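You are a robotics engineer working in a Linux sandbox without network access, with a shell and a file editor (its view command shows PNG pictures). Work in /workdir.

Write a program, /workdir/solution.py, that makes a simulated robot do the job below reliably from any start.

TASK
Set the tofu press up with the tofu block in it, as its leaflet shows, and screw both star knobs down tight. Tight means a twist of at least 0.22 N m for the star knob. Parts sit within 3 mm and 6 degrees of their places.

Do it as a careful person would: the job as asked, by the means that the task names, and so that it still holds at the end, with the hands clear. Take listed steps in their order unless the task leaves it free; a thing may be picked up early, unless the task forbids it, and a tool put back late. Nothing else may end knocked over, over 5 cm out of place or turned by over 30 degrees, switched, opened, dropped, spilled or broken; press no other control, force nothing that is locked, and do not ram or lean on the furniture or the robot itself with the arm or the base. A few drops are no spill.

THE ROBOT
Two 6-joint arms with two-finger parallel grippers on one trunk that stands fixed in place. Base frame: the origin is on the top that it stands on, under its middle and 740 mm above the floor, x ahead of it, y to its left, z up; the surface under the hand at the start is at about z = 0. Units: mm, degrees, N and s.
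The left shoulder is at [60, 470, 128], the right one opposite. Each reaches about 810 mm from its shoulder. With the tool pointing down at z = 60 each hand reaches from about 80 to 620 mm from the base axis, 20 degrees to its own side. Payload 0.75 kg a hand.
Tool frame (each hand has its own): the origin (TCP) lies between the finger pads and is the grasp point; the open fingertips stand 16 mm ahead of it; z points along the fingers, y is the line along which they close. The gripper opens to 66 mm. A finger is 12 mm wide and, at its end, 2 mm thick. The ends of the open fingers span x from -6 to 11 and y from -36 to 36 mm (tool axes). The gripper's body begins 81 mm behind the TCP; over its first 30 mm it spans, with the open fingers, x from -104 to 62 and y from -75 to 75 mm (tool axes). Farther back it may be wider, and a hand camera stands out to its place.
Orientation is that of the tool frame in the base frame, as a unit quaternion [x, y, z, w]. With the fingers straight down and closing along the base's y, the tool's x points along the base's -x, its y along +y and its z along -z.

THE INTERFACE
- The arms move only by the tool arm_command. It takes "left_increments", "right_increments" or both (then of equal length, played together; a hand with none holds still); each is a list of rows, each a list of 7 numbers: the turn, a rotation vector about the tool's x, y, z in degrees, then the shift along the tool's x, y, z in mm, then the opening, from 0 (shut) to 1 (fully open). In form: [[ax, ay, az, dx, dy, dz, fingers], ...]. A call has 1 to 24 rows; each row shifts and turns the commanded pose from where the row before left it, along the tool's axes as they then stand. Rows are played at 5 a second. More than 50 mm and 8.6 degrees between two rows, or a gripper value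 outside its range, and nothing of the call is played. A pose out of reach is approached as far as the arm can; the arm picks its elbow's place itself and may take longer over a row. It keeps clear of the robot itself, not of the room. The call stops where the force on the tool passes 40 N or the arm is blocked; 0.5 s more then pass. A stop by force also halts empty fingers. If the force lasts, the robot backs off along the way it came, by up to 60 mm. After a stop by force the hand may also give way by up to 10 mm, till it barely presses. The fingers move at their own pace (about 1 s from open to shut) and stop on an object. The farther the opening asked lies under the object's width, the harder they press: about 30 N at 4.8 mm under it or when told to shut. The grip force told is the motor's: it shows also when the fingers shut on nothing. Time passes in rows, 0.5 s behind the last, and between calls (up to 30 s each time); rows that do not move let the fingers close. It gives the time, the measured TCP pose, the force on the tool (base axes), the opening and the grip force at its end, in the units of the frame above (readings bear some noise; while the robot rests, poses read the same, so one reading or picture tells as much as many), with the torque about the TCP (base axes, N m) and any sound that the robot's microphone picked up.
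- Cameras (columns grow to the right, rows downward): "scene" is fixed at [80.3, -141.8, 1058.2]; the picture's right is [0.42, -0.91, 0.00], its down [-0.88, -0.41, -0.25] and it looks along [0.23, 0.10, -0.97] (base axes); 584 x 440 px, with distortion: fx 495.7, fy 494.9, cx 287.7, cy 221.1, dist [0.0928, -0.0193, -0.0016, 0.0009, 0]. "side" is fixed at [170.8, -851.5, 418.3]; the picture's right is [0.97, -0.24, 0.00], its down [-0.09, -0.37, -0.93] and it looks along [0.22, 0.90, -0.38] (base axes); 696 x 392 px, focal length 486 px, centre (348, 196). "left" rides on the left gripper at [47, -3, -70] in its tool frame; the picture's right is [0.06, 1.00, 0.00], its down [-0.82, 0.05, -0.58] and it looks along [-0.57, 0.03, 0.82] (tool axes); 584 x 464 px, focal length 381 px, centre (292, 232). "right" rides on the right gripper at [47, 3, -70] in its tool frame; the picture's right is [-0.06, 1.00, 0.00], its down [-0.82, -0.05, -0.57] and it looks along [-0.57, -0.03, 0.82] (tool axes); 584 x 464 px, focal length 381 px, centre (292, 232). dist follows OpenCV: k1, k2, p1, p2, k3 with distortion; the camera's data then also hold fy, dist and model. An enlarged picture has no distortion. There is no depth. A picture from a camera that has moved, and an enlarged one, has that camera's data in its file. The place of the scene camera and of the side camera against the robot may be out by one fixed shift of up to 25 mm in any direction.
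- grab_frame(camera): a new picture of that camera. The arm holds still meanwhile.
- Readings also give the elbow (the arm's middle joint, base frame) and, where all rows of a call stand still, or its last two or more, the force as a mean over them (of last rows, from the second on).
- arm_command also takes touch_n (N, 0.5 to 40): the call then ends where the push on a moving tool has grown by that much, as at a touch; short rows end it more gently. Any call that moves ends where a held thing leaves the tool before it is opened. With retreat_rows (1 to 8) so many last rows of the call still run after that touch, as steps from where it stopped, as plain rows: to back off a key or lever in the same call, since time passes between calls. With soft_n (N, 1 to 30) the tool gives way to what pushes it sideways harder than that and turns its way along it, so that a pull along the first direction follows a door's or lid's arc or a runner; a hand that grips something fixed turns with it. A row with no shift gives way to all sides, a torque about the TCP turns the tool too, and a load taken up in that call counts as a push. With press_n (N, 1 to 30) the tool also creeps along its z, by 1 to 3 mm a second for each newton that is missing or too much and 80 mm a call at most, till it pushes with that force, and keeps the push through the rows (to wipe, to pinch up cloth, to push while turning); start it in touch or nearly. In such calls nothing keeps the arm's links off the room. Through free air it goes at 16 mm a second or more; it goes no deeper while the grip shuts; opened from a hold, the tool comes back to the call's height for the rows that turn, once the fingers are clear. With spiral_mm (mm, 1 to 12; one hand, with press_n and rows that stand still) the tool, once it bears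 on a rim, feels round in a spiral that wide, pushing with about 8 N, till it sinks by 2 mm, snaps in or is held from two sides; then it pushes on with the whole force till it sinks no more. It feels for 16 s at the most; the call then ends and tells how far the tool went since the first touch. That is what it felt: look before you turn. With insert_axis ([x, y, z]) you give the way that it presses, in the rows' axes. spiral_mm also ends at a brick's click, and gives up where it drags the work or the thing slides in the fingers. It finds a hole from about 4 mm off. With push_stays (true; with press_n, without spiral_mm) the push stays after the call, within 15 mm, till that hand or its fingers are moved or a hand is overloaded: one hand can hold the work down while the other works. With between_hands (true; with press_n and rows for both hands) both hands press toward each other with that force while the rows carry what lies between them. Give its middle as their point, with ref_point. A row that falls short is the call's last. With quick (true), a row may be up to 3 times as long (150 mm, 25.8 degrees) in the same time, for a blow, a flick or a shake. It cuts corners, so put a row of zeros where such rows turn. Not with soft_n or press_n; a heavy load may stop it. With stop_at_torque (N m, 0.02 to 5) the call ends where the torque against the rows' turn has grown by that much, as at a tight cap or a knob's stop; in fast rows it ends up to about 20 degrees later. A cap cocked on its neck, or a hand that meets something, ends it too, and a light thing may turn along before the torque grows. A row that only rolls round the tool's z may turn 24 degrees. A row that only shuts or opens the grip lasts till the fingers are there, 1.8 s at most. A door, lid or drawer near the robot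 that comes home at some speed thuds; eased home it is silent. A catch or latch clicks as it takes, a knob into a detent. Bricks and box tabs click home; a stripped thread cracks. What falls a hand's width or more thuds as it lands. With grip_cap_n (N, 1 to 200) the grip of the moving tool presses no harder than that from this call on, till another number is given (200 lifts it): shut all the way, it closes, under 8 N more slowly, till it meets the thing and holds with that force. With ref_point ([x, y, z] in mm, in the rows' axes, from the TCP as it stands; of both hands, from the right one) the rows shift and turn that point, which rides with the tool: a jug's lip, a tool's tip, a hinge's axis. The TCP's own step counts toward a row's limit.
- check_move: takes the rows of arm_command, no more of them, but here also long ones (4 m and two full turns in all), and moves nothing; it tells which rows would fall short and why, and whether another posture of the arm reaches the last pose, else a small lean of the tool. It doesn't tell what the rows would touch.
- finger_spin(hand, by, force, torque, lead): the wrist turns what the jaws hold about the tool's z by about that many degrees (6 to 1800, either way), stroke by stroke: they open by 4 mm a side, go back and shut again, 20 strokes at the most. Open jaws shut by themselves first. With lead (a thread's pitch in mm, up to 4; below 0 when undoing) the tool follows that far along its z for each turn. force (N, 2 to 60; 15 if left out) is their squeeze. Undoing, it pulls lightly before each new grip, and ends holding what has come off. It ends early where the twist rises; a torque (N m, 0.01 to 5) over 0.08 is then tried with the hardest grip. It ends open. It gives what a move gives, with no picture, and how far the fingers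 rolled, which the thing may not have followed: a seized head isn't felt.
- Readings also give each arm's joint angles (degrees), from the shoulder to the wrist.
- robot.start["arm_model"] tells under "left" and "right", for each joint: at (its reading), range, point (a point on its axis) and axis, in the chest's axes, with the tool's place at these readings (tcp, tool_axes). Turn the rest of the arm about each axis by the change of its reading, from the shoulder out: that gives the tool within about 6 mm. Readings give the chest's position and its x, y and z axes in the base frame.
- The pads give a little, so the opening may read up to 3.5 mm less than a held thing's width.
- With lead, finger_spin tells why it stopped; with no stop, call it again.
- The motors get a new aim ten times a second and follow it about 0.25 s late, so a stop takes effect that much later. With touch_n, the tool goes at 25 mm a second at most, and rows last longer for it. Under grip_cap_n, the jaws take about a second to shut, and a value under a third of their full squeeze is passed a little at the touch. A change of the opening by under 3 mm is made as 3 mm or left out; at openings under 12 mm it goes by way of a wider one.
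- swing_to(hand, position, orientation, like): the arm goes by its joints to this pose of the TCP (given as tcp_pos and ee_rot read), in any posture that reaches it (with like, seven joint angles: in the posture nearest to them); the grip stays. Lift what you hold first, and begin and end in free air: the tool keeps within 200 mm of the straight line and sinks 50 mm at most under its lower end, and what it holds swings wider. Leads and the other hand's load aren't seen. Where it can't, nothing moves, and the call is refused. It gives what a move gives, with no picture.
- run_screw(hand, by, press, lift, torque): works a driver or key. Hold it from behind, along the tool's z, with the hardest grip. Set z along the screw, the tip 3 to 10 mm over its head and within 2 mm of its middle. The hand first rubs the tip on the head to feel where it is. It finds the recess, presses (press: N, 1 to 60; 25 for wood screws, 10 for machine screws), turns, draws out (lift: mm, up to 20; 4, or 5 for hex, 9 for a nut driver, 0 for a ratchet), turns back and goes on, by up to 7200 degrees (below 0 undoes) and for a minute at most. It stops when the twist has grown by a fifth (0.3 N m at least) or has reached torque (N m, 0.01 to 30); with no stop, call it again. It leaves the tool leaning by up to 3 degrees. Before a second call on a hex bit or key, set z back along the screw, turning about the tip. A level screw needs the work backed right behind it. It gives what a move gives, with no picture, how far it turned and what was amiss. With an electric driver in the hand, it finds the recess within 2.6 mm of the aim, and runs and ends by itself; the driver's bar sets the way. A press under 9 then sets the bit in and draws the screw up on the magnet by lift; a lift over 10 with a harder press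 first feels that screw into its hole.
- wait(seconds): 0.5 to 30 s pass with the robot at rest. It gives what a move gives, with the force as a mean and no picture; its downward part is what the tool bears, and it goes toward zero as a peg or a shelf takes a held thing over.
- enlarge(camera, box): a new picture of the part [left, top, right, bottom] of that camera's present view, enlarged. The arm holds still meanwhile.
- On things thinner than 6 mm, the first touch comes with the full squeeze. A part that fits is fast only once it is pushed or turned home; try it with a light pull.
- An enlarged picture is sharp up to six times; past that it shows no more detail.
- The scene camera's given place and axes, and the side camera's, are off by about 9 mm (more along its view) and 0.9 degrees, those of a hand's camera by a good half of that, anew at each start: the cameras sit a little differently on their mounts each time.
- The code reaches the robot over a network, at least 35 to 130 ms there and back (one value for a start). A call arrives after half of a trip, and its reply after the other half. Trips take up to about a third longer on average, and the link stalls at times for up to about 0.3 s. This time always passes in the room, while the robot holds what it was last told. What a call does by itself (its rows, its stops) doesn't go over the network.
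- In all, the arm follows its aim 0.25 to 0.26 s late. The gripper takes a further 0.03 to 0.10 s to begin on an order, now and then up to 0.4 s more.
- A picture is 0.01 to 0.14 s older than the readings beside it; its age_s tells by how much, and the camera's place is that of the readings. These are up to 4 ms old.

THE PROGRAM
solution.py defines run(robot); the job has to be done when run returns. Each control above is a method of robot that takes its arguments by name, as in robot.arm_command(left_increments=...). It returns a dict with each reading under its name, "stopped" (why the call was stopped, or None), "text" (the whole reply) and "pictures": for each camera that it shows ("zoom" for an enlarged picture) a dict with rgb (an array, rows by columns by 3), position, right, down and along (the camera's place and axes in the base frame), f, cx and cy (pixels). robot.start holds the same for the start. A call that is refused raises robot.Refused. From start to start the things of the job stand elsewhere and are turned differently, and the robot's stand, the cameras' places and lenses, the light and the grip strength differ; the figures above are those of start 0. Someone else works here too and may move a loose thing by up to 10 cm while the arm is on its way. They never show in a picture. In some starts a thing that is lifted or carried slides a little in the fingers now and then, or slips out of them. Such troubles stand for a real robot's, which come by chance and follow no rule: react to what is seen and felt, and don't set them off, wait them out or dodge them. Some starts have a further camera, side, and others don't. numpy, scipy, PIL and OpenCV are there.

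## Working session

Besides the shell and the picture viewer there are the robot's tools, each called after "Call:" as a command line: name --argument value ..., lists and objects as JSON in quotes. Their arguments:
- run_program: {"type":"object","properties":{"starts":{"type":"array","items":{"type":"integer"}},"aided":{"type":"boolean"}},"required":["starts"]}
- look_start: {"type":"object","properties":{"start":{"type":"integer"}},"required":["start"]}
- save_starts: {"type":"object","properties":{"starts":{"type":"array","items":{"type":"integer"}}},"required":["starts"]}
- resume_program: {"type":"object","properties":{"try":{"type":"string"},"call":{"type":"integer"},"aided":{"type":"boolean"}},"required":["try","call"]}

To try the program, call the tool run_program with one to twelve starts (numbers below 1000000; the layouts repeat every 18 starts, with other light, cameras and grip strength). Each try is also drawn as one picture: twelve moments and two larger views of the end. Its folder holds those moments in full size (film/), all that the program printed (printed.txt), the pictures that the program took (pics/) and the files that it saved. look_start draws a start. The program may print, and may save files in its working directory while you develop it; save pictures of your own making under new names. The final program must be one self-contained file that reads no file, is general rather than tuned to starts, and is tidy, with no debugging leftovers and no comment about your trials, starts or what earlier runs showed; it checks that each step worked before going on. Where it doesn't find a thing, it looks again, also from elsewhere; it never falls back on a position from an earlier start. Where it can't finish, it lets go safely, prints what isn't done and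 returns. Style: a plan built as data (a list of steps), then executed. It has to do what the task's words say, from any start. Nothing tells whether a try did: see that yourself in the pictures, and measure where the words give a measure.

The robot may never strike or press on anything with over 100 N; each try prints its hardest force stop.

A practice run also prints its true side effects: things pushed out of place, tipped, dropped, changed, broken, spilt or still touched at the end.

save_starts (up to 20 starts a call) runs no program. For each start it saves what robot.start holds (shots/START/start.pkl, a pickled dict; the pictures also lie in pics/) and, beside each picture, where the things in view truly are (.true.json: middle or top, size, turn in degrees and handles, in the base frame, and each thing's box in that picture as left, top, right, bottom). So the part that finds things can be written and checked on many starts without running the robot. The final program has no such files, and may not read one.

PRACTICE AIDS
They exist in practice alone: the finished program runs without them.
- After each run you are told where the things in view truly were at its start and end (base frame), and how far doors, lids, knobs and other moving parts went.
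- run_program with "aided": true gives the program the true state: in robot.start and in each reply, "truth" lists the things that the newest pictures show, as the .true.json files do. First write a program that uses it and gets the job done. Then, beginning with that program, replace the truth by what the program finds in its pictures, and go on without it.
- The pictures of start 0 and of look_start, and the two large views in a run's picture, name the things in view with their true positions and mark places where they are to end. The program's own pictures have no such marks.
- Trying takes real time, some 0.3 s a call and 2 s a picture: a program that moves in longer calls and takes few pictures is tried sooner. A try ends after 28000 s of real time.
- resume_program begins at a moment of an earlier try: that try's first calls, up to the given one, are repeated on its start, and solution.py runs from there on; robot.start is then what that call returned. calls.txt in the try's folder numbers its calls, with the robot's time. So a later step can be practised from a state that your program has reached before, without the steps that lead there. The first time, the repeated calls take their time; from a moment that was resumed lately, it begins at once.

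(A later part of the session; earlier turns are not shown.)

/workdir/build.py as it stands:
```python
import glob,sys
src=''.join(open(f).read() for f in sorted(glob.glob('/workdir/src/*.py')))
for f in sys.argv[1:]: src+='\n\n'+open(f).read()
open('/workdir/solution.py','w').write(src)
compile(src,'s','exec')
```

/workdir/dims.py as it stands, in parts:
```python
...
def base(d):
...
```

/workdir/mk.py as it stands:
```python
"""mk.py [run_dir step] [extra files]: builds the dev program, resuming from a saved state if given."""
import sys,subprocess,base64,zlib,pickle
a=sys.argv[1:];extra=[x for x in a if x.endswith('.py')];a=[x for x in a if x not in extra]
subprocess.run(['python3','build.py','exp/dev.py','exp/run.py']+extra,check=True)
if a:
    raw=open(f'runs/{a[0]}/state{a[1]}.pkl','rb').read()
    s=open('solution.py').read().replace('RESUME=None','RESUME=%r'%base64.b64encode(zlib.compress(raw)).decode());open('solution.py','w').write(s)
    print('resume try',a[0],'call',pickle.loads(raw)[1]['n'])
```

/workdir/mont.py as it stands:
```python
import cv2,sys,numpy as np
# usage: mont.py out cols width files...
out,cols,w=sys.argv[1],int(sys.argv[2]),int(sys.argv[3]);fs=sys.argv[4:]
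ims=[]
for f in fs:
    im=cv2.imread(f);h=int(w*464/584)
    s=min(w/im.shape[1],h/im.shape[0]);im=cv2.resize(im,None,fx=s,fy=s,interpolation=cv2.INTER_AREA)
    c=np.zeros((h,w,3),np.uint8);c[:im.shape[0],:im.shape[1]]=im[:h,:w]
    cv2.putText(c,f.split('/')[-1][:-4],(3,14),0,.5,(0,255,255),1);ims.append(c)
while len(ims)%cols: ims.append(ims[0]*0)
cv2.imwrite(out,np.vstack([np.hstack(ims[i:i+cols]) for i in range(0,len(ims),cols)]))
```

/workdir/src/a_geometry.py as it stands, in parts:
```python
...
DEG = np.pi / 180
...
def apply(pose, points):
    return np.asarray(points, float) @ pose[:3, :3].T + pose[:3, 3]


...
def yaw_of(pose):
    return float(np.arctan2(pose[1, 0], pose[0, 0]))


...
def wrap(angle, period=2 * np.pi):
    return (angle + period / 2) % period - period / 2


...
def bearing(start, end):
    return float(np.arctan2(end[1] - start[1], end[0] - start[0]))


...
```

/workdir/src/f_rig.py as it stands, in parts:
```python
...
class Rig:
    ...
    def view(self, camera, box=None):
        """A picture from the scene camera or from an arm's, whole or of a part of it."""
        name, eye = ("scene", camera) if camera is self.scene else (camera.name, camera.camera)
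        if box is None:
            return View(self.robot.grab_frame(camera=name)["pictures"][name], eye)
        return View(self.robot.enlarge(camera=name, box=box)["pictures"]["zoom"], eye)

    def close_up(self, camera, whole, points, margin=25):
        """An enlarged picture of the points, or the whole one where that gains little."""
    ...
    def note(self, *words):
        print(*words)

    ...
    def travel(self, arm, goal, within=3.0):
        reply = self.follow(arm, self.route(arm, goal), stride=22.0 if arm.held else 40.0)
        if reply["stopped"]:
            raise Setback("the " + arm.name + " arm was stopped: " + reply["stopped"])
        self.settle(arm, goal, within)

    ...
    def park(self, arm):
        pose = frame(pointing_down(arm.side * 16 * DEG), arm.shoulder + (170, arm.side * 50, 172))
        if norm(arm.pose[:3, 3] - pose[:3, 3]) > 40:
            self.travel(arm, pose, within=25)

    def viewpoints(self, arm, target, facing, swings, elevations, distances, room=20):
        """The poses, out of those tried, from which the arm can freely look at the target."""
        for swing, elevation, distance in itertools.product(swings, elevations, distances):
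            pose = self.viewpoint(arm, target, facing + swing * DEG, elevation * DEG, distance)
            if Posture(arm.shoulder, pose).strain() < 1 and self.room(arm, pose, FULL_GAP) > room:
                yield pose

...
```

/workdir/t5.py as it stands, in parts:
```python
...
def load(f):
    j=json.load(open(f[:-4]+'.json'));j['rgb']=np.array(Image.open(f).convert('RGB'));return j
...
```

View /workdir/start0/pics/000_side.png

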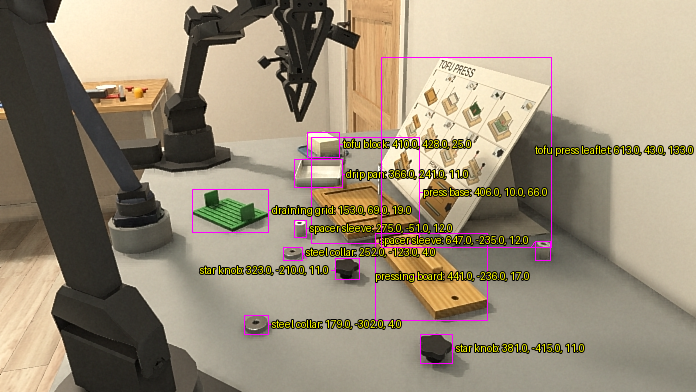

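```bash
cd /workdir; for s in 029_start35 029_start37 027_start11; do echo "=== $s"; grep "turned\|# ==\|slid\|CONFIRM\|stroke" runs/$s/fits.txt | sed 's/  */ /g; s/F \[[^]]*\]//; s/base \[[^]]*\]//' | cut -c1-330 | awk '/== 8 /{p=1} p' ; done
```

```text
=== 029_start35
# == 8 put a star knob on the first rod call 561 cpu 29
# slid [ 0.2 -0.37 0. 0.17] [-1.4 1.8 10.9]
# CONFIRM star knob True [ 0.18 -0.45 0. 0.39]
# == 9 run the first knob down to its sleeve call 644 cpu 35
# stroke left 216.0 lean -0.0
# turned 216 [-0.06]  z 127.0  78.4 boa74 sle96 sle96 kno127 kno0
# turned 215 [-0.04]  z 126.5  78.2 boa74 sle96 sle96 kno126 kno0
# turned 216 [-0.01]  z 125.7  78.4 boa74 sle96 sle96 kno125 kno0
# turned 216 [-0.04]  z 125.0  78.7 boa74 sle96 sle96 kno124 kno0
# turned 216 [-0.05]  z 124.3  78.7 boa74 sle96 sle96 kno124 kno0
# turned 216 [-0.03]  z 123.5  78.8 boa74 sle96 sle96 kno123 kno0
# turned 216 [-0.06]  z 122.8  78.8 boa74 sle96 sle96 kno122 kno0
# turned 216 [-0.03]  z 122.1  79.3 boa74 sle96 sle96 kno121 kno0
# turned 216 [-0.05]  z 121.3  79.3 boa74 sle96 sle96 kno121 kno0
# == 10 put a star knob on the second rod call 745 cpu 38
# slid [1.16 0.15 0. 0.78] [0.5 1.6 9.8]
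# CONFIRM star knob True [ 0.33 -0.11 0. 1.12]
# == 11 run the second knob down to its sleeve call 795 cpu 40
# stroke right 216.0 lean -0.0
# turned 216 [-0.07]  z 127.4  79.6 boa74 sle96 sle96 kno121 kno127
# turned 216 [-0.05]  z 126.7  79.3 boa74 sle96 sle96 kno121 kno126
# turned 216 [-0.02]  z 126.0  79.3 boa74 sle96 sle96 kno121 kno125
# turned 216 [-0.02]  z 125.3  79.3 boa74 sle96 sle96 kno121 kno124
# turned 216 [-0.05]  z 124.5  79.2 boa74 sle96 sle96 kno121 kno124
# turned 215 [-0.02]  z 123.7  79.1 boa74 sle96 sle96 kno121 kno123
# turned 216 [-0.03]  z 123.0  79.0 boa74 sle96 sle96 kno121 kno122
# turned 216 [-0.02]  z 122.2  79.1 boa74 sle96 sle96 kno121 kno121
# turned 216 [-0.05]  z 121.5  79.1 boa74 sle96 sle96 kno121 kno121
# == 12 screw the first knob tight call 901 cpu 43
# stroke left 216.0 lean -0.0
# turned 216 [-0.03]  z 120.6  79.1 boa74 sle96 sle96 kno120 kno121
# turned 216 [-0.06]  z 119.9  78.9 boa73 sle95 sle95 kno119 kno121
# turned 216 [0.01]  z 119.3  79.0 boa72 sle94 sle94 kno118 kno121
# turned 215 [-0.02]  z 118.5  78.9 boa72 sle94 sle94 kno118 kno121
# turned 216 [-0.04]  z 117.9  79.0 boa71 sle93 sle93 kno117 kno121
# turned 175 [-0.02, (174.5, -0.27, ''), (174.8, -0.55, '')]  z 117.1  78.9 boa70 sle92 sle92 kno116 kno121
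# == 13 screw the second knob tight call 970 cpu 44
# stroke right 216.0 lean -0.0
# turned 221 [0.26, (210.9, 0.04, ''), (211.1, -0.29, ''), (212.8, -0.31, ''), (214.7, -0.37, ''), (216.7, -0.37, ''), (218.7, -0.34, ''), (220.0, -0.4, ''), (220.5, -0.63, '')]  z 120.8  79.2 boa70 sle92 sle92 kno116 kno120
# == 14 try the first knob again call 1000 cpu 45
# stroke left 216.0 lean -0.0
# turned 3 [0.04, (2.1, -0.04, ''), (3.0, -0.27, ''), (3.1, -0.52, '')]  z 116.2  79.1 boa70 sle92 sle92 kno116 kno120
# == 15 try the second knob again call 1022 cpu 45
# stroke right 216.0 lean -0.0
# turned 2 [0.27, (1.8, -0.06, ''), (1.7, -0.38, ''), (2.0, -0.58, '')]  z 120.1  79.0 boa70 sle92 sle92 kno116 kno120
=== 029_start37
# == 8 put a star knob on the first rod call 701 cpu 48
# slid [ 0.51 -0.32 0. 0.11] [4.1 4.4 4.6]
# CONFIRM star knob True [ 0.2 -0.49 0. 0.79]
# == 9 run the first knob down to its sleeve call 751 cpu 49
# stroke right 216.0 lean -0.0
# turned 216 [-0.03]  z 126.9  -79.9 boa74 sle96 sle96 kno0 kno131
# turned 216 [-0.06]  z 126.6  -79.8 boa74 sle96 sle96 kno0 kno127
# turned 216 [-0.02]  z 126.1  -80.0 boa74 sle96 sle96 kno0 kno126
# turned 215 [-0.05]  z 125.3  -79.9 boa74 sle96 sle96 kno0 kno125
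# turned 216 [-0.03]  z 124.6  -79.9 boa74 sle96 sle96 kno0 kno124
# turned 216 [-0.04]  z 123.9  -80.0 boa74 sle96 sle96 kno0 kno124
# turned 215 [-0.03]  z 123.0  -80.0 boa74 sle96 sle96 kno0 kno123
# turned 215 [-0.03]  z 122.3  -80.2 boa74 sle96 sle96 kno0 kno122
# turned 215 [-0.03]  z 121.6  -80.4 boa74 sle96 sle96 kno0 kno121
# == 10 put a star knob on the second rod call 863 cpu 57
# slid [ 0.71 -0.55 0. 0.33] [ 2.6 -3.1 9.2]
# CONFIRM star knob True [0.41 0.13 0. 0.39]
# == 11 run the second knob down to its sleeve call 940 cpu 62
# stroke left 216.0 lean -0.0
# turned 216 [-0.05]  z 127.6  -80.5 boa74 sle96 sle96 kno127 kno121
# turned 216 [-0.05]  z 126.7  -80.0 boa74 sle96 sle96 kno126 kno121
# turned 216 [-0.04]  z 125.9  -79.9 boa74 sle96 sle96 kno125 kno121
# turned 215 [-0.06]  z 125.1  -79.2 boa74 sle96 sle96 kno124 kno121
# turned 216 [-0.06]  z 124.4  -78.4 boa74 sle96 sle96 kno124 kno121
# turned 216 [-0.01]  z 123.7  -77.9 boa74 sle96 sle96 kno123 kno121
# turned 215 [-0.03]  z 123.0  -77.5 boa74 sle96 sle96 kno122 kno121
# turned 216 [-0.04]  z 122.2  -77.3 boa74 sle96 sle96 kno121 kno121
# turned 216 [-0.02]  z 121.5  -77.0 boa74 sle96 sle96 kno121 kno121
# == 12 screw the first knob tight call 1047 cpu 65
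# stroke right 216.0 lean -0.0
# turned 215 [-0.04]  z 120.2  -77.2 boa74 sle96 sle96 kno121 kno121
# turned 216 [-0.05]  z 119.7  -77.9 boa74 sle96 sle96 kno121 kno120
# turned 216 [-0.05]  z 119.1  -77.9 boa73 sle95 sle95 kno121 kno119
# turned 216 [-0.02]  z 118.5  -78.1 boa72 sle94 sle94 kno121 kno118
# turned 215 [-0.04]  z 118.0  -78.1 boa72 sle94 sle94 kno121 kno118
# turned 215 [-0.04]  z 117.4  -78.1 boa71 sle93 sle93 kno121 kno117
# turned 185 [0.05, (183.2, -0.02, ''), (185.0, -0.13, ''), (185.0, -0.41, ''), (185.1, -0.69, '')]  z 116.7  -78.1 boa70 sle93 sle92 kno121 kno116
# == 13 screw the second knob tight call 1144 cpu 68
# stroke left 216.0 lean -0.0
# turned 215 [-0.13]  z 120.6  -78.2 boa70 sle92 sle92 kno120 kno116
# turned 21 [0.26, (9.7, 0.02, ''), (10.0, -0.28, ''), (11.7, -0.27, ''), (13.7, -0.34, ''), (15.5, -0.28, ''), (17.4, -0.29, ''), (19.5, -0.3, ''), (20.5, -0.43, '')]  z 120.0  -78.0 boa70 sle92 sle92 kno120 kno116
# == 14 try the first knob again call 1188 cpu 69
# stroke right 216.0 lean -0.0
# turned 3 [0.02, (1.5, -0.03, ''), (3.2, -0.22, ''), (3.2, -0.48, '')]  z 115.4  -78.4 boa70 sle92 sle92 kno120 kno116
# == 15 try the second knob again call 1212 cpu 70
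# stroke left 216.0 lean -0.0
# turned 2 [0.33, (2.3, 0.02, ''), (2.4, -0.32, ''), (2.5, -0.52, '')]  z 119.8  -78.2 boa70 sle92 sle92 kno120 kno116
=== 027_start11
# == 8 put a star knob on the first rod call 679 cpu 30
# slid [0.45 0.32 0. 0.14] [ 1.5 0.1 13.4]
# CONFIRM star knob True [0.2 0.27 0. 1.06]
# == 9 screw the first knob down call 736 cpu 32
# stroke right 216.0 lean -0.0
# turned 216 twist 0.0 -0.06  knob [ 89.97 0.23 127.75]  -82.3 None
# turned 215 twist -0.01 -0.03  knob [ 89.97 0.03 126.94]  -82.9 None
# turned 216 twist 0.01 -0.04  knob [ 90.01 0.05 126.6 ]  -83.2 None
# turned 215 twist 0.01 -0.05  knob [ 90.03 0.06 125.68]  -83.4 None
# turned 216 twist -0.02 -0.02  knob [ 89.95 0.05 124.86]  -83.4 None
# turned 216 twist 0.01 -0.03  knob [ 89.97 0.07 124.1 ]  -83.3 None
# turned 216 twist -0.02 -0.03  knob [ 89.93 0.05 123.29]  -83.4 None
# turned 215 twist -0.0 -0.08  knob [ 89.93 0.04 122.57]  -83.4 None
# turned 215 twist -0.05 -0.02  knob [ 89.99 0.02 121.68]  -84.0 None
# turned 215 twist -0.05 -0.05  knob [ 89.99 0.02 120.96]  -84.1 None
# turned 216 twist -0.06 -0.06  knob [ 89.96 0.04 120.27]  -84.2 None
# turned 216 twist -0.06 -0.05  knob [ 89.97 0.03 119.58]  -84.2 None
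# turned 215 twist -0.02 -0.06  knob [ 89.98 0.05 118.81]  -84.2 None
# turned 215 twist -0.01 -0.08  knob [ 90.04 0.01 117.94]  -84.8 None
# turned 216 twist -0.02 -0.03  knob [ 89.91 -0.01 117.19]  -85.2 None
# turned 3 twist 0.02 0.05  knob [ 90.04 0.02 116.46]  -85.2 stopped in row 3 (right hand): the torque grew by the amount asked; the commanded pose is now the measured one
# == 10 put a star knob on the second rod call 910 cpu 37
# slid [ 0.61 -0.37 0. 0.91] [ 0.1 -0.7 9.4]
# CONFIRM star knob True [ 0.12 -0.39 0. 0.89]
# == 11 screw the second knob down call 962 cpu 40
# stroke left 216.0 lean -0.0
# turned 215 twist -0.01 -0.06  knob [-89.82 0.06 127.16]  -85.1 None
# turned 216 twist 0.02 -0.03  knob [-89.99 0.01 126.45]  -85.2 None
# turned 216 twist -0.05 -0.01  knob [-90.01 -0.02 125.78]  -85.0 None
# turned 216 twist 0.03 -0.06  knob [-89.99 0. 125.03]  -85.0 None
# turned 216 twist -0.01 -0.06  knob [-90.02 0.01 124.35]  -85.1 None
# turned 216 twist -0.02 -0.06  knob [-90.01 -0.01 123.64]  -85.1 None
# turned 216 twist 0.0 -0.05  knob [-90.02 0. 122.84]  -85.1 None
# turned 215 twist 0.01 -0.04  knob [-90. -0.01 122.16]  -85.0 None
# turned 215 twist 0.02 -0.05  knob [-90. 0.01 121.36]  -85.1 None
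# turned 214 twist 0.02 -0.31  knob [-90.01 0. 120.72]  -85.2 None
# turned 5 twist -0.01 0.11  knob [-89.99 -0. 119.78]  -85.2 stopped in row 3 (left hand): the torque grew by the amount asked; the commanded pose is now the measured one
```

```bash
cd /workdir; ls runs/029_start34 | grep -v "^fit\|^state"; ls runs/029_start34/film; tail -5 runs/029_start34/calls.txt | cut -c1-300; ls shots | head -3; ls shots/0 shots/0/pics
```

```text
calls.txt
film
film.png
pics
printed.txt
solution.py
00_0s.png
01_45s.png
02_96s.png
03_191s.png
04_300s.png
05_459s.png
06_581s.png
07_646s.png
08_798s.png
09_1089s.png
10_1347s.png
11_1494s.png
1186 1487.0 s arm_command
1187 1488.8 s arm_command
1188 1490.1 s arm_command
1189 1493.8 s arm_command
1190 1493.8 s grab_frame
0
1
10
shots/0:
pics
start.pkl

shots/0/pics:
000_left.json
000_left.png
000_left.true.json
000_right.json
000_right.png
000_right.true.json
000_scene.json
000_scene.png
000_scene.true.json
000_side.json
000_side.png
000_side.true.json
```

```bash
cd /workdir; ls shots | tr '\n' ' '; python3 - <<'E'
import json
for s in (16,17,0,1,11):
    t=json.load(open(f'shots/{s}/pics/000_scene.true.json'))
    t=t['things'] if isinstance(t,dict) else t
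    print(s)
    for x in t:
        if x['name'].split()[-1] in('base','knob','sleeve','collar'): print('  ',{k:v for k,v in x.items() if k not in('box','size')})
E
for s in 029_start34 029_start35 029_start36 029_start37 027_start11; do echo $s; grep "PARTS\|hold\|# ==" runs/$s/fits.txt | cut -c1-260 | awk '/PARTS/{print} /== 4 /{p=1} p' | grep -v "==" ; done
```

```text
0 1 10 11 12 13 14 15 16 17 2 3 4 5 6 7 8 9 16
   {'name': 'press base', 'centre': [241.0, 85.0, 66.0], 'yaw': -2.0, 'tilt': 0, 'foot_top_z': [0.0, 133.0]}
   {'name': 'steel collar', 'centre': [84.0, -66.0, 4.0], 'yaw': 81.0, 'tilt': 0, 'foot_top_z': [0.0, 8.0]}
   {'name': 'spacer sleeve', 'centre': [219.0, -195.0, 12.0], 'yaw': 67.0, 'tilt': 0, 'foot_top_z': [0.0, 24.0]}
   {'name': 'steel collar', 'centre': [483.0, -279.0, 4.0], 'yaw': 70.0, 'tilt': 0, 'foot_top_z': [0.0, 8.0]}
   {'name': 'spacer sleeve', 'centre': [313.0, -37.0, 12.0], 'yaw': 122.0, 'tilt': 0, 'foot_top_z': [0.0, 24.0]}
   {'name': 'star knob', 'centre': [172.0, -141.0, 11.0], 'yaw': -152.0, 'tilt': 0, 'foot_top_z': [0.0, 21.0]}
   {'name': 'star knob', 'centre': [28.0, -267.0, 11.0], 'yaw': 97.0, 'tilt': 0, 'foot_top_z': [0.0, 21.0]}
17
   {'name': 'press base', 'centre': [259.0, 63.0, 66.0], 'yaw': -102.0, 'tilt': 0, 'foot_top_z': [0.0, 133.0]}
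   {'name': 'steel collar', 'centre': [391.0, 194.0, 4.0], 'yaw': 145.0, 'tilt': 0, 'foot_top_z': [0.0, 8.0]}
   {'name': 'spacer sleeve', 'centre': [325.0, -426.0, 12.0], 'yaw': -127.0, 'tilt': 0, 'foot_top_z': [0.0, 24.0]}
   {'name': 'steel collar', 'centre': [70.0, -253.0, 4.0], 'yaw': -121.0, 'tilt': 0, 'foot_top_z': [0.0, 8.0]}
   {'name': 'spacer sleeve', 'centre': [419.0, 81.0, 12.0], 'yaw': -175.0, 'tilt': 0, 'foot_top_z': [0.0, 24.0]}
   {'name': 'star knob', 'centre': [311.0, -120.0, 11.0], 'yaw': -144.0, 'tilt': 0, 'foot_top_z': [0.0, 21.0]}
   {'name': 'star knob', 'centre': [239.0, -215.0, 11.0], 'yaw': 53.0, 'tilt': 0, 'foot_top_z': [0.0, 21.0]}
0
   {'name': 'press base', 'centre': [406.0, 10.0, 66.0], 'yaw': -83.0, 'tilt': 0, 'foot_top_z': [0.0, 133.0]}
   {'name': 'steel collar', 'centre': [252.0, -123.0, 4.0], 'yaw': 68.0, 'tilt': 0, 'foot_top_z': [0.0, 8.0]}
   {'name': 'spacer sleeve', 'centre': [647.0, -235.0, 12.0], 'yaw': -127.0, 'tilt': 0, 'foot_top_z': [0.0, 24.0]}
   {'name': 'steel collar', 'centre': [179.0, -302.0, 4.0], 'yaw': -48.0, 'tilt': 0, 'foot_top_z': [0.0, 8.0]}
   {'name': 'spacer sleeve', 'centre': [275.0, -51.0, 12.0], 'yaw': -139.0, 'tilt': 0, 'foot_top_z': [0.0, 24.0]}
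   {'name': 'star knob', 'centre': [323.0, -210.0, 11.0], 'yaw': -86.0, 'tilt': 0, 'foot_top_z': [0.0, 21.0]}
   {'name': 'star knob', 'centre': [381.0, -415.0, 11.0], 'yaw': -90.0, 'tilt': 0, 'foot_top_z': [0.0, 21.0]}
1
   {'name': 'press base', 'centre': [393.0, -30.0, 66.0], 'yaw': 100.0, 'tilt': 0, 'foot_top_z': [0.0, 133.0]}
   {'name': 'steel collar', 'centre': [267.0, -81.0, 4.0], 'yaw': -26.0, 'tilt': 0, 'foot_top_z': [0.0, 8.0]}
   {'name': 'spacer sleeve', 'centre': [246.0, 53.0, 12.0], 'yaw': 87.0, 'tilt': 0, 'foot_top_z': [0.0, 24.0]}
   {'name': 'steel collar', 'centre': [372.0, -348.0, 4.0], 'yaw': 158.0, 'tilt': 0, 'foot_top_z': [0.0, 8.0]}
   {'name': 'spacer sleeve', 'centre': [96.0, -200.0, 12.0], 'yaw': -141.0, 'tilt': 0, 'foot_top_z': [0.0, 24.0]}
   {'name': 'star knob', 'centre': [189.0, -349.0, 11.0], 'yaw': -107.0, 'tilt': 0, 'foot_top_z': [0.0, 21.0]}
   {'name': 'star knob', 'centre': [348.0, -231.0, 11.0], 'yaw': -116.0, 'tilt': 0, 'foot_top_z': [0.0, 21.0]}
11
   {'name': 'press base', 'centre': [254.0, 87.0, 66.0], 'yaw': 98.0, 'tilt': 0, 'foot_top_z': [0.0, 133.0]}
   {'name': 'steel collar', 'centre': [121.0, -14.0, 4.0], 'yaw': -79.0, 'tilt': 0, 'foot_top_z': [0.0, 8.0]}
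   {'name': 'spacer sleeve', 'centre': [423.0, 170.0, 12.0], 'yaw': -65.0, 'tilt': 0, 'foot_top_z': [0.0, 24.0]}
   {'name': 'steel collar', 'centre': [239.0, -76.0, 4.0], 'yaw': 72.0, 'tilt': 0, 'foot_top_z': [0.0, 8.0]}
   {'name': 'spacer sleeve', 'centre': [255.0, -203.0, 12.0], 'yaw': 39.0, 'tilt': 0, 'foot_top_z': [0.0, 24.0]}
   {'name': 'star knob', 'centre': [325.0, -291.0, 11.0], 'yaw': 112.0, 'tilt': 0, 'foot_top_z': [0.0, 21.0]}
   {'name': 'star knob', 'centre': [425.0, 45.0, 11.0], 'yaw': 177.0, 'tilt': 0, 'foot_top_z': [0.0, 21.0]}
029_start34
# PARTS [('leaflet', [424.0, 38.0]), ('base', [242.0, 83.0]), ('board', [325.0, -232.0]), ('pan', [326.0, 326.0]), ('grid', [41.0, 266.0]), ('block', [223.0, 504.0]), ('knob', [31.0, -273.0]), ('knob', [175.0, -145.0]), ('collar', [85.0, -70.0]), ('collar', [4
# hold steel collar left 1.64 [0. 0. 1.] 0.0 lean 0 
# hold steel collar right 1.54 [0. 0. 1.] 29.999999999999996 lean 12 
# hold steel collar right 1.75 [0. 0. 1.] 59.99999999999999 lean 12 
# hold steel collar right 1.56 [0. 0. 1.] 59.99999999999999 lean 12 
# hold spacer sleeve left 1.83 [0. 0. 7.] 300.0 lean 6 
# hold spacer sleeve right 2.58 [0. 0. 7.] 29.999999999999996 lean 12 
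# hold star knob left 1.74 [0. 0. 8.] 288.0 lean 18 
# hold star knob right 1.88 [0. 0. 8.] 144.0 lean 12 
029_start35
# PARTS [('leaflet', [473.0, 66.0]), ('base', [254.0, 64.0]), ('board', [409.0, -257.0]), ('pan', [373.0, 321.0]), ('grid', [130.0, 288.0]), ('block', [264.0, 483.0]), ('knob', [234.0, -215.0]), ('knob', [306.0, -119.0]), ('collar', [386.0, 195.0]), ('collar',
# hold steel collar left 0.66 [0. 0. 1.] 330.0 lean 0 
# hold steel collar right 1.01 [0. 0. 1.] 90.0 lean 0 
# hold spacer sleeve left 1.11 [0. 0. 7.] 300.0 lean 0 
# hold spacer sleeve right 1.34 [0. 0. 7.] 0.0 lean 0 
# hold star knob right 0.38 [0. 0. 8.] 72.0 lean 0 ('relay', array([110.,  60.]))
# hold star knob left 0.38 [0. 0. 8.] 252.0 lean 0 
# hold star knob right 0.2 [0. 0. 8.] 72.0 lean 0 
029_start36
# PARTS [('leaflet', [516.0, 47.0]), ('base', [407.0, 14.0]), ('board', [444.0, -233.0]), ('pan', [365.0, 246.0]), ('grid', [152.0, 72.0]), ('block', [408.0, 433.0]), ('knob', [325.0, -207.0]), ('knob', [385.0, -413.0]), ('collar', [253.0, -121.0]), ('collar',
# hold steel collar right 1.25 [0. 0. 1.] 59.99999999999999 lean 6 
# hold steel collar right 0.27 [0. 0. 1.] 59.99999999999999 lean 0 ('relay', array([230.,  30.]))
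# hold steel collar left 1.1 [0. 0. 1.] 270.0 lean 0 
# hold spacer sleeve right 1.68 [0. 0. 7.] 59.99999999999999 lean 6 
# hold spacer sleeve right 3.44 [0. 0. 7.] 59.99999999999999 lean 30 ('relay', array([260.,   0.]))
# hold spacer sleeve left 1.23 [0. 0. 7.] 239.99999999999997 lean 0 
# hold star knob right 0.58 [0. 0. 8.] 72.0 lean 6 
# hold star knob right 0.16 [0. 0. 8.] 36.0 lean 0 ('relay', array([260.,   0.]))
# hold star knob left 0.24 [0. 0. 8.] 252.0 lean 0 
029_start37
# PARTS [('leaflet', [519.0, 57.0]), ('base', [402.0, -29.0]), ('board', [461.0, -301.0]), ('pan', [158.0, 37.0]), ('grid', [293.0, 258.0]), ('block', [455.0, 411.0]), ('knob', [196.0, -349.0]), ('knob', [355.0, -230.0]), ('collar', [379.0, -348.0]), ('collar'
# hold steel collar right 0.68 [0. 0. 1.] 29.999999999999996 lean 0 
# hold steel collar left 1.37 [0. 0. 1.] 300.0 lean 12 
# hold spacer sleeve right 1.33 [0. 0. 7.] 90.0 lean 0 
# hold spacer sleeve left 1.5 [0. 0. 7.] 300.0 lean 6 
# hold star knob right 0.14 [0. 0. 8.] 0.0 lean 0 
# hold star knob right 0.35 [0. 0. 8.] 72.0 lean 0 ('relay', array([260.,   0.]))
# hold star knob left 0.5 [0. 0. 8.] 288.0 lean 6 
027_start11
# PARTS [('leaflet', [529.0, 94.0]), ('base', [257.0, 85.0]), ('board', [256.0, 87.0]), ('pan', [258.0, 86.0]), ('grid', [258.0, 85.0]), ('block', [256.0, 84.0]), ('knob', [428.0, 43.0]), ('knob', [328.0, -294.0]), ('collar', [122.0, -16.0]), ('collar', [241.0
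# hold steel collar right 1.12 [0. 0. 1.] 119.99999999999999 lean 0 
# hold steel collar left 4.16 [0. 0. 1.] 0.0 lean 0 
# hold spacer sleeve right 1.32 [0. 0. 7.] 59.99999999999999 lean 0 
# hold spacer sleeve right 1.36 [0. 0. 7.] 59.99999999999999 lean 0 
# hold spacer sleeve left 2.19 [0. 0. 7.] 270.0 lean 6 
# hold spacer sleeve left 1.38 [0. 0. 7.] 330.0 lean 6 
# hold spacer sleeve left 1.67 [0. 0. 7.] 270.0 lean 6 
# hold star knob right 0.29 [0. 0. 8.] 72.0 lean 0 
# hold star knob left 0.45 [0. 0. 8.] 288.0 lean 6 
```

```bash
cd /workdir; ls runs/029_start34/pics | tail -8; python3 - <<'E'
from PIL import Image
im=Image.open('runs/029_start34/film.png');print(im.size)
im=Image.open('runs/029_start34/film/11_1494s.png');print(im.size)
E
tail -40 runs/029_start34/printed.txt | sed 's/ *$//' | cut -c1-400
```

```text
987_left.json
987_left.png
988_zoom.json
988_zoom.png
995_left.json
995_left.png
996_zoom.json
996_zoom.png
(1280, 1000)
(640, 400)
  down [0.46 0.41 4.76] [1.7 2.6 1.7] 1.1
  down [0.25 0.38 2.44] [0.5 3.2 2.2] 0.8
  down [-0.38  0.45 -0.57] [0.6 3.8 4.5] 0.0
  then [ 0.54 -0.58  0.    0.28] [0.6 3.8 4.5]
  load [ 4.33  0.01 25.96] 0.8 35.4
  now [ 0.4  -0.54  0.    0.84]
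  down [-0.26  0.49 -0.55] [0.9 4.2 9.4] 2.0
  slid [ 0.54 -0.55  0.    0.03] [0.9 4.2 9.4]
CONFIRM star knob True [ 0.06 -0.61  0.    0.6 ]
== 11 run the second knob down to its sleeve call 919 cpu 43
stroke left 180.0 lean -0.0
  turned 180 [-0.05] F [-0.2 -0.7  7.8] z 126.7 base [243.06  87.52] 0.1 boa74 sle96 sle96 kno121 kno127
  turned 180 [-0.04] F [-0.7  1.9 -0.1] z 126.3 base [242.73  87.34] 0.2 boa74 sle96 sle96 kno121 kno126
  turned 180 [-0.05] F [-1.1 -2.3 -1. ] z 125.6 base [242.64  87.25] 0.3 boa74 sle96 sle96 kno121 kno125
  turned 179 [-0.03] F [-1.4  1.   0.4] z 124.8 base [242.52  87.26] -0.0 boa74 sle96 sle96 kno121 kno125
  turned 180 [-0.05] F [ 0.6 -2.9 -0.9] z 124.1 base [242.3   87.39] -0.1 boa74 sle96 sle96 kno121 kno124
  turned 179 [-0.06] F [-0.6  0.4  0.6] z 123.1 base [242.29  87.21] -0.2 boa74 sle96 sle96 kno121 kno124
  turned 180 [-0.05] F [-1.3  2.  -0.3] z 122.3 base [242.34  87.23] -0.3 boa74 sle96 sle96 kno121 kno123
  turned 180 [-0.05] F [-2.   1.3  1.1] z 121.4 base [241.91  87.96] -0.7 boa74 sle96 sle96 kno121 kno122
== 12 screw the first knob tight call 1004 cpu 46
stroke left 216.0 lean -0.0
  turned 216 [-0.03] F [-2.4  3.   3.5] z 120.4 base [241.3   88.91] -0.9 boa74 sle96 sle96 kno120 kno122
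  turned 216 [-0.06] F [ 0.2 -0.5 -3.2] z 119.7 base [241.04  89.18] -0.9 boa73 sle95 sle95 kno119 kno122
  turned 215 [-0.03] F [-1.7  2.3  6. ] z 119.0 base [241.52  89.81] -0.7 boa72 sle94 sle94 kno118 kno122
  turned 216 [-0.04] F [ 3.6 -5.5 -0.5] z 118.3 base [241.46  90.48] -0.3 boa72 sle94 sle94 kno118 kno122
  turned 215 [-0.06] F [-0.2  1.3  3.9] z 117.7 base [241.77  90.89] -0.1 boa71 sle93 sle93 kno117 kno122
  turned 175 [0.02, (174.9, -0.26, ''), (174.9, -0.55, '')] F [-0.5 -0.2  1.1] z 117.1 base [241.65  91.11] -0.0 boa70 sle93 sle92 kno116 kno122
== 13 screw the second knob tight call 1080 cpu 47
stroke left 180.0 lean -0.0
  turned 179 [-0.06] F [-0.8 -1.5  0.2] z 120.9 base [242.22  91.78] -0.3 boa70 sle92 sle92 kno116 kno122
  turned 180 [-0.08] F [-0.7  3.1  2.9] z 120.7 base [241.81  91.48] -0.4 boa70 sle92 sle92 kno116 kno121
  turned 179 [-0.1] F [-2.   3.4  0.3] z 120.2 base [241.9   91.53] -0.4 boa70 sle92 sle92 kno116 kno120
  turned 186 [0.0, (172.1, -0.23, ''), (173.8, -0.29, ''), (175.6, -0.31, ''), (177.4, -0.28, ''), (179.3, -0.31, ''), (181.3, -0.29, ''), (183.2, -0.31, ''), (185.1, -0.29, ''), (186.0, -0.46, '')] F [-1.4 -0.8  0.8] z 119.4 base [241.18  91.65] -0.7 boa70 sle93 sle92 kno116 kno120
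== 14 try the first knob again call 1140 cpu 48
stroke left 216.0 lean -0.0
  turned 3 [0.05, (1.9, -0.04, ''), (2.8, -0.29, ''), (2.8, -0.58, '')] F [-1.   0.6 -1.4] z 116.3 base [240.87  92.24] -0.7 boa70 sle92 sle92 kno116 kno120
== 15 try the second knob again call 1163 cpu 49
stroke left 180.0 lean -0.0
  turned 2 [0.32, (2.2, 0.04, ''), (2.3, -0.19, ''), (2.4, -0.52, '')] F [-0.1  0.7  1.1] z 119.1 base [240.84  92.8 ] -0.9 boa70 sle92 sle92 kno116 kno120
```

View /workdir/runs/029_start34/film.png

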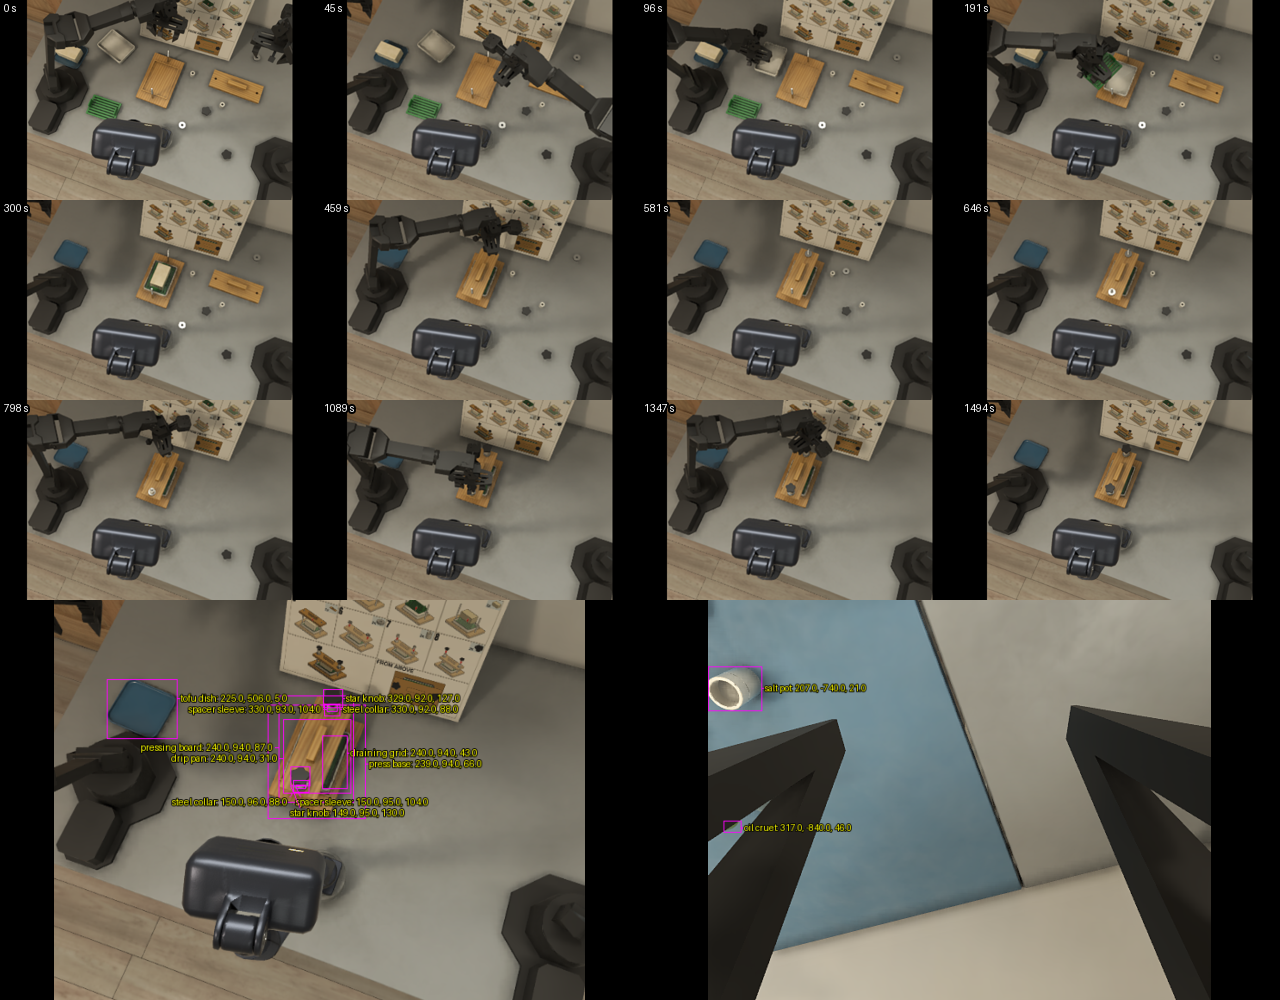

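```bash
cd /workdir; for s in 028_start11 026_start11 025_start11; do echo "=== $s"; grep "turned\|# ==\|slid\|CONFIRM\|stroke\|Setback" runs/$s/fits.txt | sed 's/  */ /g; s/F \[[^]]*\]//; s/base \[[^]]*\]//' | cut -c1-260 | tail -32; done; ls runs/029_start34/pics | sort -n | tail -12; ls runs/029_start34/ | grep fit | tail -3
```

```text
=== 028_start11
# == 11 screw the second knob down call 963 cpu 1
=== 026_start11
# == 3 put the pressing board on the rods call 182 cpu 0
=== 025_start11
# == 3 put the pressing board on the rods call 182 cpu 0
1214_zoom.json
1214_zoom.png
1229_left.json
1229_left.png
1230_zoom.json
1230_zoom.png
1235_left.json
1235_left.png
1236_zoom.json
1236_zoom.png
1253_scene.json
1253_scene.png
fit301.jpg
fit302.jpg
fits.txt
```

```bash
cd /workdir; python3 mont.py tmp/m.png 2 584 runs/029_start34/pics/1214_zoom.png runs/029_start34/pics/1236_zoom.png runs/029_start34/pics/1229_left.png runs/029_start34/pics/1235_left.png; sed 's/ *$//' runs/028_start11/printed.txt | tail -12 | cut -c1-250; ls runs/028_start11
```

```text
[{'name': 'press base', 'centre': [253.0, 84.0, 66.0], 'size': [224.0, 140.0, 133.0], 'yaw': 96.0, 'tilt': 0, 'foot_top_z': [0.0, 133.0]}, {'name': 'drip pan', 'centre': [254.0, 84.0, 31.0], 'size': [140.0, 104.0, 22.0], 'yaw': 96.0, 'tilt': 0, 'foot
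Traceback (most recent call last):
  File "solution.py", line 1864, in run
    if not g.carry_out(step): g.note('GAVE UP');break
           ~~~~~~~~~~~^^^^^^
  File "solution.py", line 1772, in carry_out
    step.action(self, step)
    ~~~~~~~~~~~^^^^^^^^^^^^
  File "solution.py", line 1889, in t_side
    raise Exception('end')
Exception: end

calls.txt
film
film.png
fits.txt
pics
printed.txt
solution.py
state11.pkl
```

View /workdir/tmp/m.png

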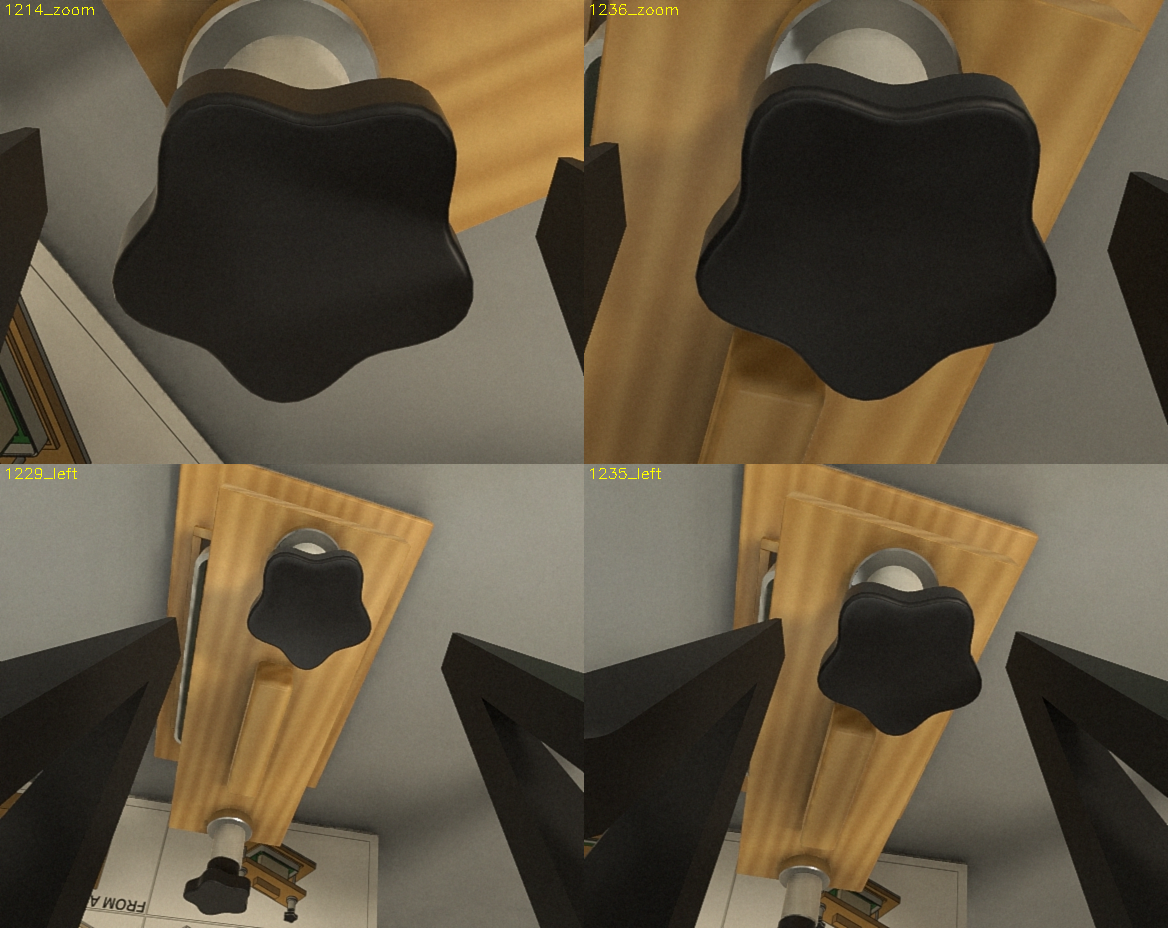

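```bash
cd /workdir; ls runs/028_start11/pics | grep png; python3 - <<'E'
import ast
for l in open('runs/028_start11/printed.txt'):
    if l.startswith("[{'name'"):
        for x in ast.literal_eval(l.strip()): print(x['name'],x['centre'],x['tilt'],x['foot_top_z'])
        print()
E
cat exp/t_side.py; python3 mont.py tmp/m.png 2 584 $(ls runs/028_start11/pics/*zoom.png | head -4)
```

```text
1025_zoom.png
1030_left.png
1031_zoom.png
1032_zoom.png
1033_zoom.png
1034_zoom.png
1045_right.png
1046_zoom.png
1048_scene.png
def truths(self):
    t=self.robot.last['truth'];t=t['things'] if isinstance(t,dict) else t
    return [(x['name'].split()[-1],x['centre'][2],x.get('tilt'),x['size'][2]) for x in t if x['name'].split()[-1] in('block','board','collar','sleeve','knob') ]
def side(self,arm):
    target=apply(self.base.pose,(0,0,90))
    for f in (90,-90):
        for pose in itertools.islice(self.viewpoints(arm,target,yaw_of(self.base.pose)+f*DEG,(0,15,-15,30,-30,45,-45,60,-60),(12,18,25,32),(260,220,300),15),1):
            self.travel(arm,pose,within=12);return
def t_side(self,step):
    arm=self.arms[0];other=self.arms[1]
    self.park(other)
    for pose in itertools.islice(self.viewpoints(arm,apply(self.leaflet.pose,(67,0,133)),yaw_of(self.leaflet.pose),(0,-15,-30),(25,32,40),(420,380,340),15),1):
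        self.travel(arm,pose,within=12);w=self.view(arm);self.close_up(arm,w,self.leaflet.outline_points())
        self.view(arm,[100,60,300,220]);self.view(arm,[280,60,480,220]);self.view(arm,[100,200,300,360]);self.view(arm,[280,200,480,360])
    self.park(arm)
    side(self,other);w=self.view(other);self.close_up(other,w,self.base.outline_points());self.note(truths(self))
    t=self.robot.last['truth'];self.note(t if len(str(t))<300 else str(t)[:1500])
    raise Exception('end')
PLAN=PLAN[:11]+[PLAN[11]._replace(action=t_side)]Traceback (most recent call last):
  File "<stdin>", line 4, in <module>
    node_or_string = parse(node_or_string.lstrip(" \t"), mode='eval')
    return compile(source, filename, mode, flags,
                   _feature_version=feature_version, optimize=optimize)
  File "<unknown>", line 1
    [{'name': 'press base', 'centre': [253.0, 84.0, 66.0], 'size': [224.0, 140.0, 133.0], 'yaw': 96.0, 'tilt': 0, 'foot_top_z': [0.0, 133.0]}, {'name': 'drip pan', 'centre': [254.0, 84.0, 31.0], 'size': [140.0, 104.0, 22.0], 'yaw': 96.0, 'tilt': 0, 'foot_top_z': [20.0, 42.0]}, {'name': 'draining grid', 'centre': [256.0, 84.0, 43.0], 'size': [128.0, 88.0, 38.0], 'yaw': 96.0, 'tilt': 0, 'foot_top_z': [24.0, 62.0]}, {'name': 'tofu block', 'centre': [255.0, 84.0, 53.0], 'size': [98.0, 56.0, 42.0], 'yaw': 96.0, 'tilt': 0, 'foot_top_z': [32.0, 74.0]}, {'name': 'pressing board', 'centre': [253.0, 84.0, 91.0], 'size': [216.0, 80.0, 34.0], 'yaw': -84.0, 'tilt': 0, 'foot_top_z': [74.0, 108.0]}, {'name': 'steel collar', 'centre': [262.0, -6.0, 92.0], 'size': [30.0, 29.0, 8.0], 'yaw': -163.0, 'tilt': 0, 'foot_top_z': [88.0, 96.0]}, {'name': 'spacer sleeve', 'centre': [287.0, -88.0, 10.0], 'size': [20.0, 19.0, 24.0], 'yaw': 58.0, 'tilt': 90, 'foot_top_z': [-3.0, 22.0]},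 {'name': 'steel collar', 'centre': [243.0, 174.0, 92.0], 'size': [30.0, 29.0, 8.0], 'yaw': -12.0, 'tilt': 0, 'foot_top_z': [88.0, 96.0]}, {'name': 'spacer sleeve', 'centre': [243.0, 174.0, 108.0], 'size': [20.0, 19.0, 24.0], 'yaw': 56.0, 'tilt': 0, 'foot_top_z': [96.0, 120.0]}, {'name': 'star knob', 'centre': [262.0, -6.0, 130.0], 'size': [38.0, 37.0, 21.0], 'yaw': 120.0, 'tilt': 0, 'foot_top_z': [120.0, 141.0]}, {'name': 'star knob', 'centre': [244.0, 173.0, 138.0], 'size': [38.0, 37.0, 21.0], 'yaw': 149.0, 'tilt': 0, 'foot_t
                                                                                                                                                                                                                                                                                                                                                                                                                                                                                                                                                                                                                                                                                                                                                                                                                                                                                                                                                                                                                                                                                                                                                                                                                                                                                                                                                                                                                                                                                                                                                         ^
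SyntaxError: unterminated string literal (detected at line 1)
```

View /workdir/tmp/m.png

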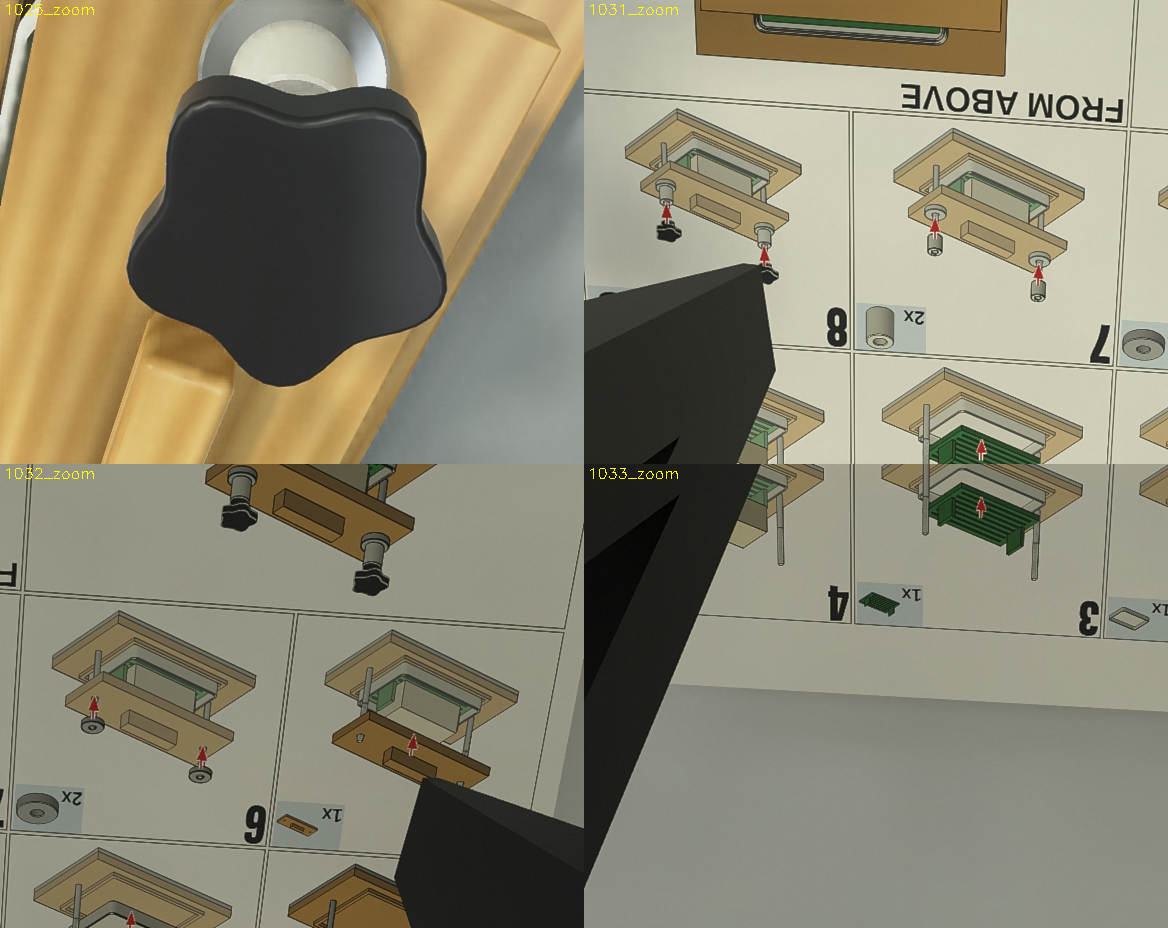

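```bash
cd /workdir; cat > exp/t_knob.py <<'E'
def truths(self):
    t=self.robot.last['truth'];t=t['things'] if isinstance(t,dict) else t
    return ' | '.join(f"{x['name'].split()[-1]} {x['foot_top_z']} t{x.get('tilt')}"+(f" {x['size']} {x['centre']}" if 'tofu b' in x['name'] else '') for x in t if x['name'].split()[-1] in('block','board','sleeve','knob'))
def side(self,arm):
    target=apply(self.base.pose,(0,0,80))
    for f in sorted((90,-90),key=lambda f:abs(wrap(yaw_of(self.base.pose)+f*DEG-bearing(arm.shoulder,target)))):
        for pose in itertools.islice(self.viewpoints(arm,target,yaw_of(self.base.pose)+f*DEG,(0,15,-15,30,-30,45,-45,60,-60),(12,18,25,32),(300,260,340,220),15),1):
            self.travel(arm,pose,within=12);return
def t_look(self,step):
    for arm in self.arms: self.park(arm)
    arm=self.arms[1]
    side(self,arm);w=self.view(arm);self.close_up(arm,w,apply(self.base.pose,[(x,0,z) for x in(-110,110) for z in(20,150)]));self.note('TRUTH',truths(self))
    self.park(arm)
L=PLAN[0]._replace(action=t_look,words='look')
PLAN=PLAN[:12]+[L,PLAN[12]._replace(height=118.6),L,PLAN[12],L]
E
python3 mk.py 029_start35 12 exp/t_knob.py
```

```text
resume try 029_start35 call 901
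```

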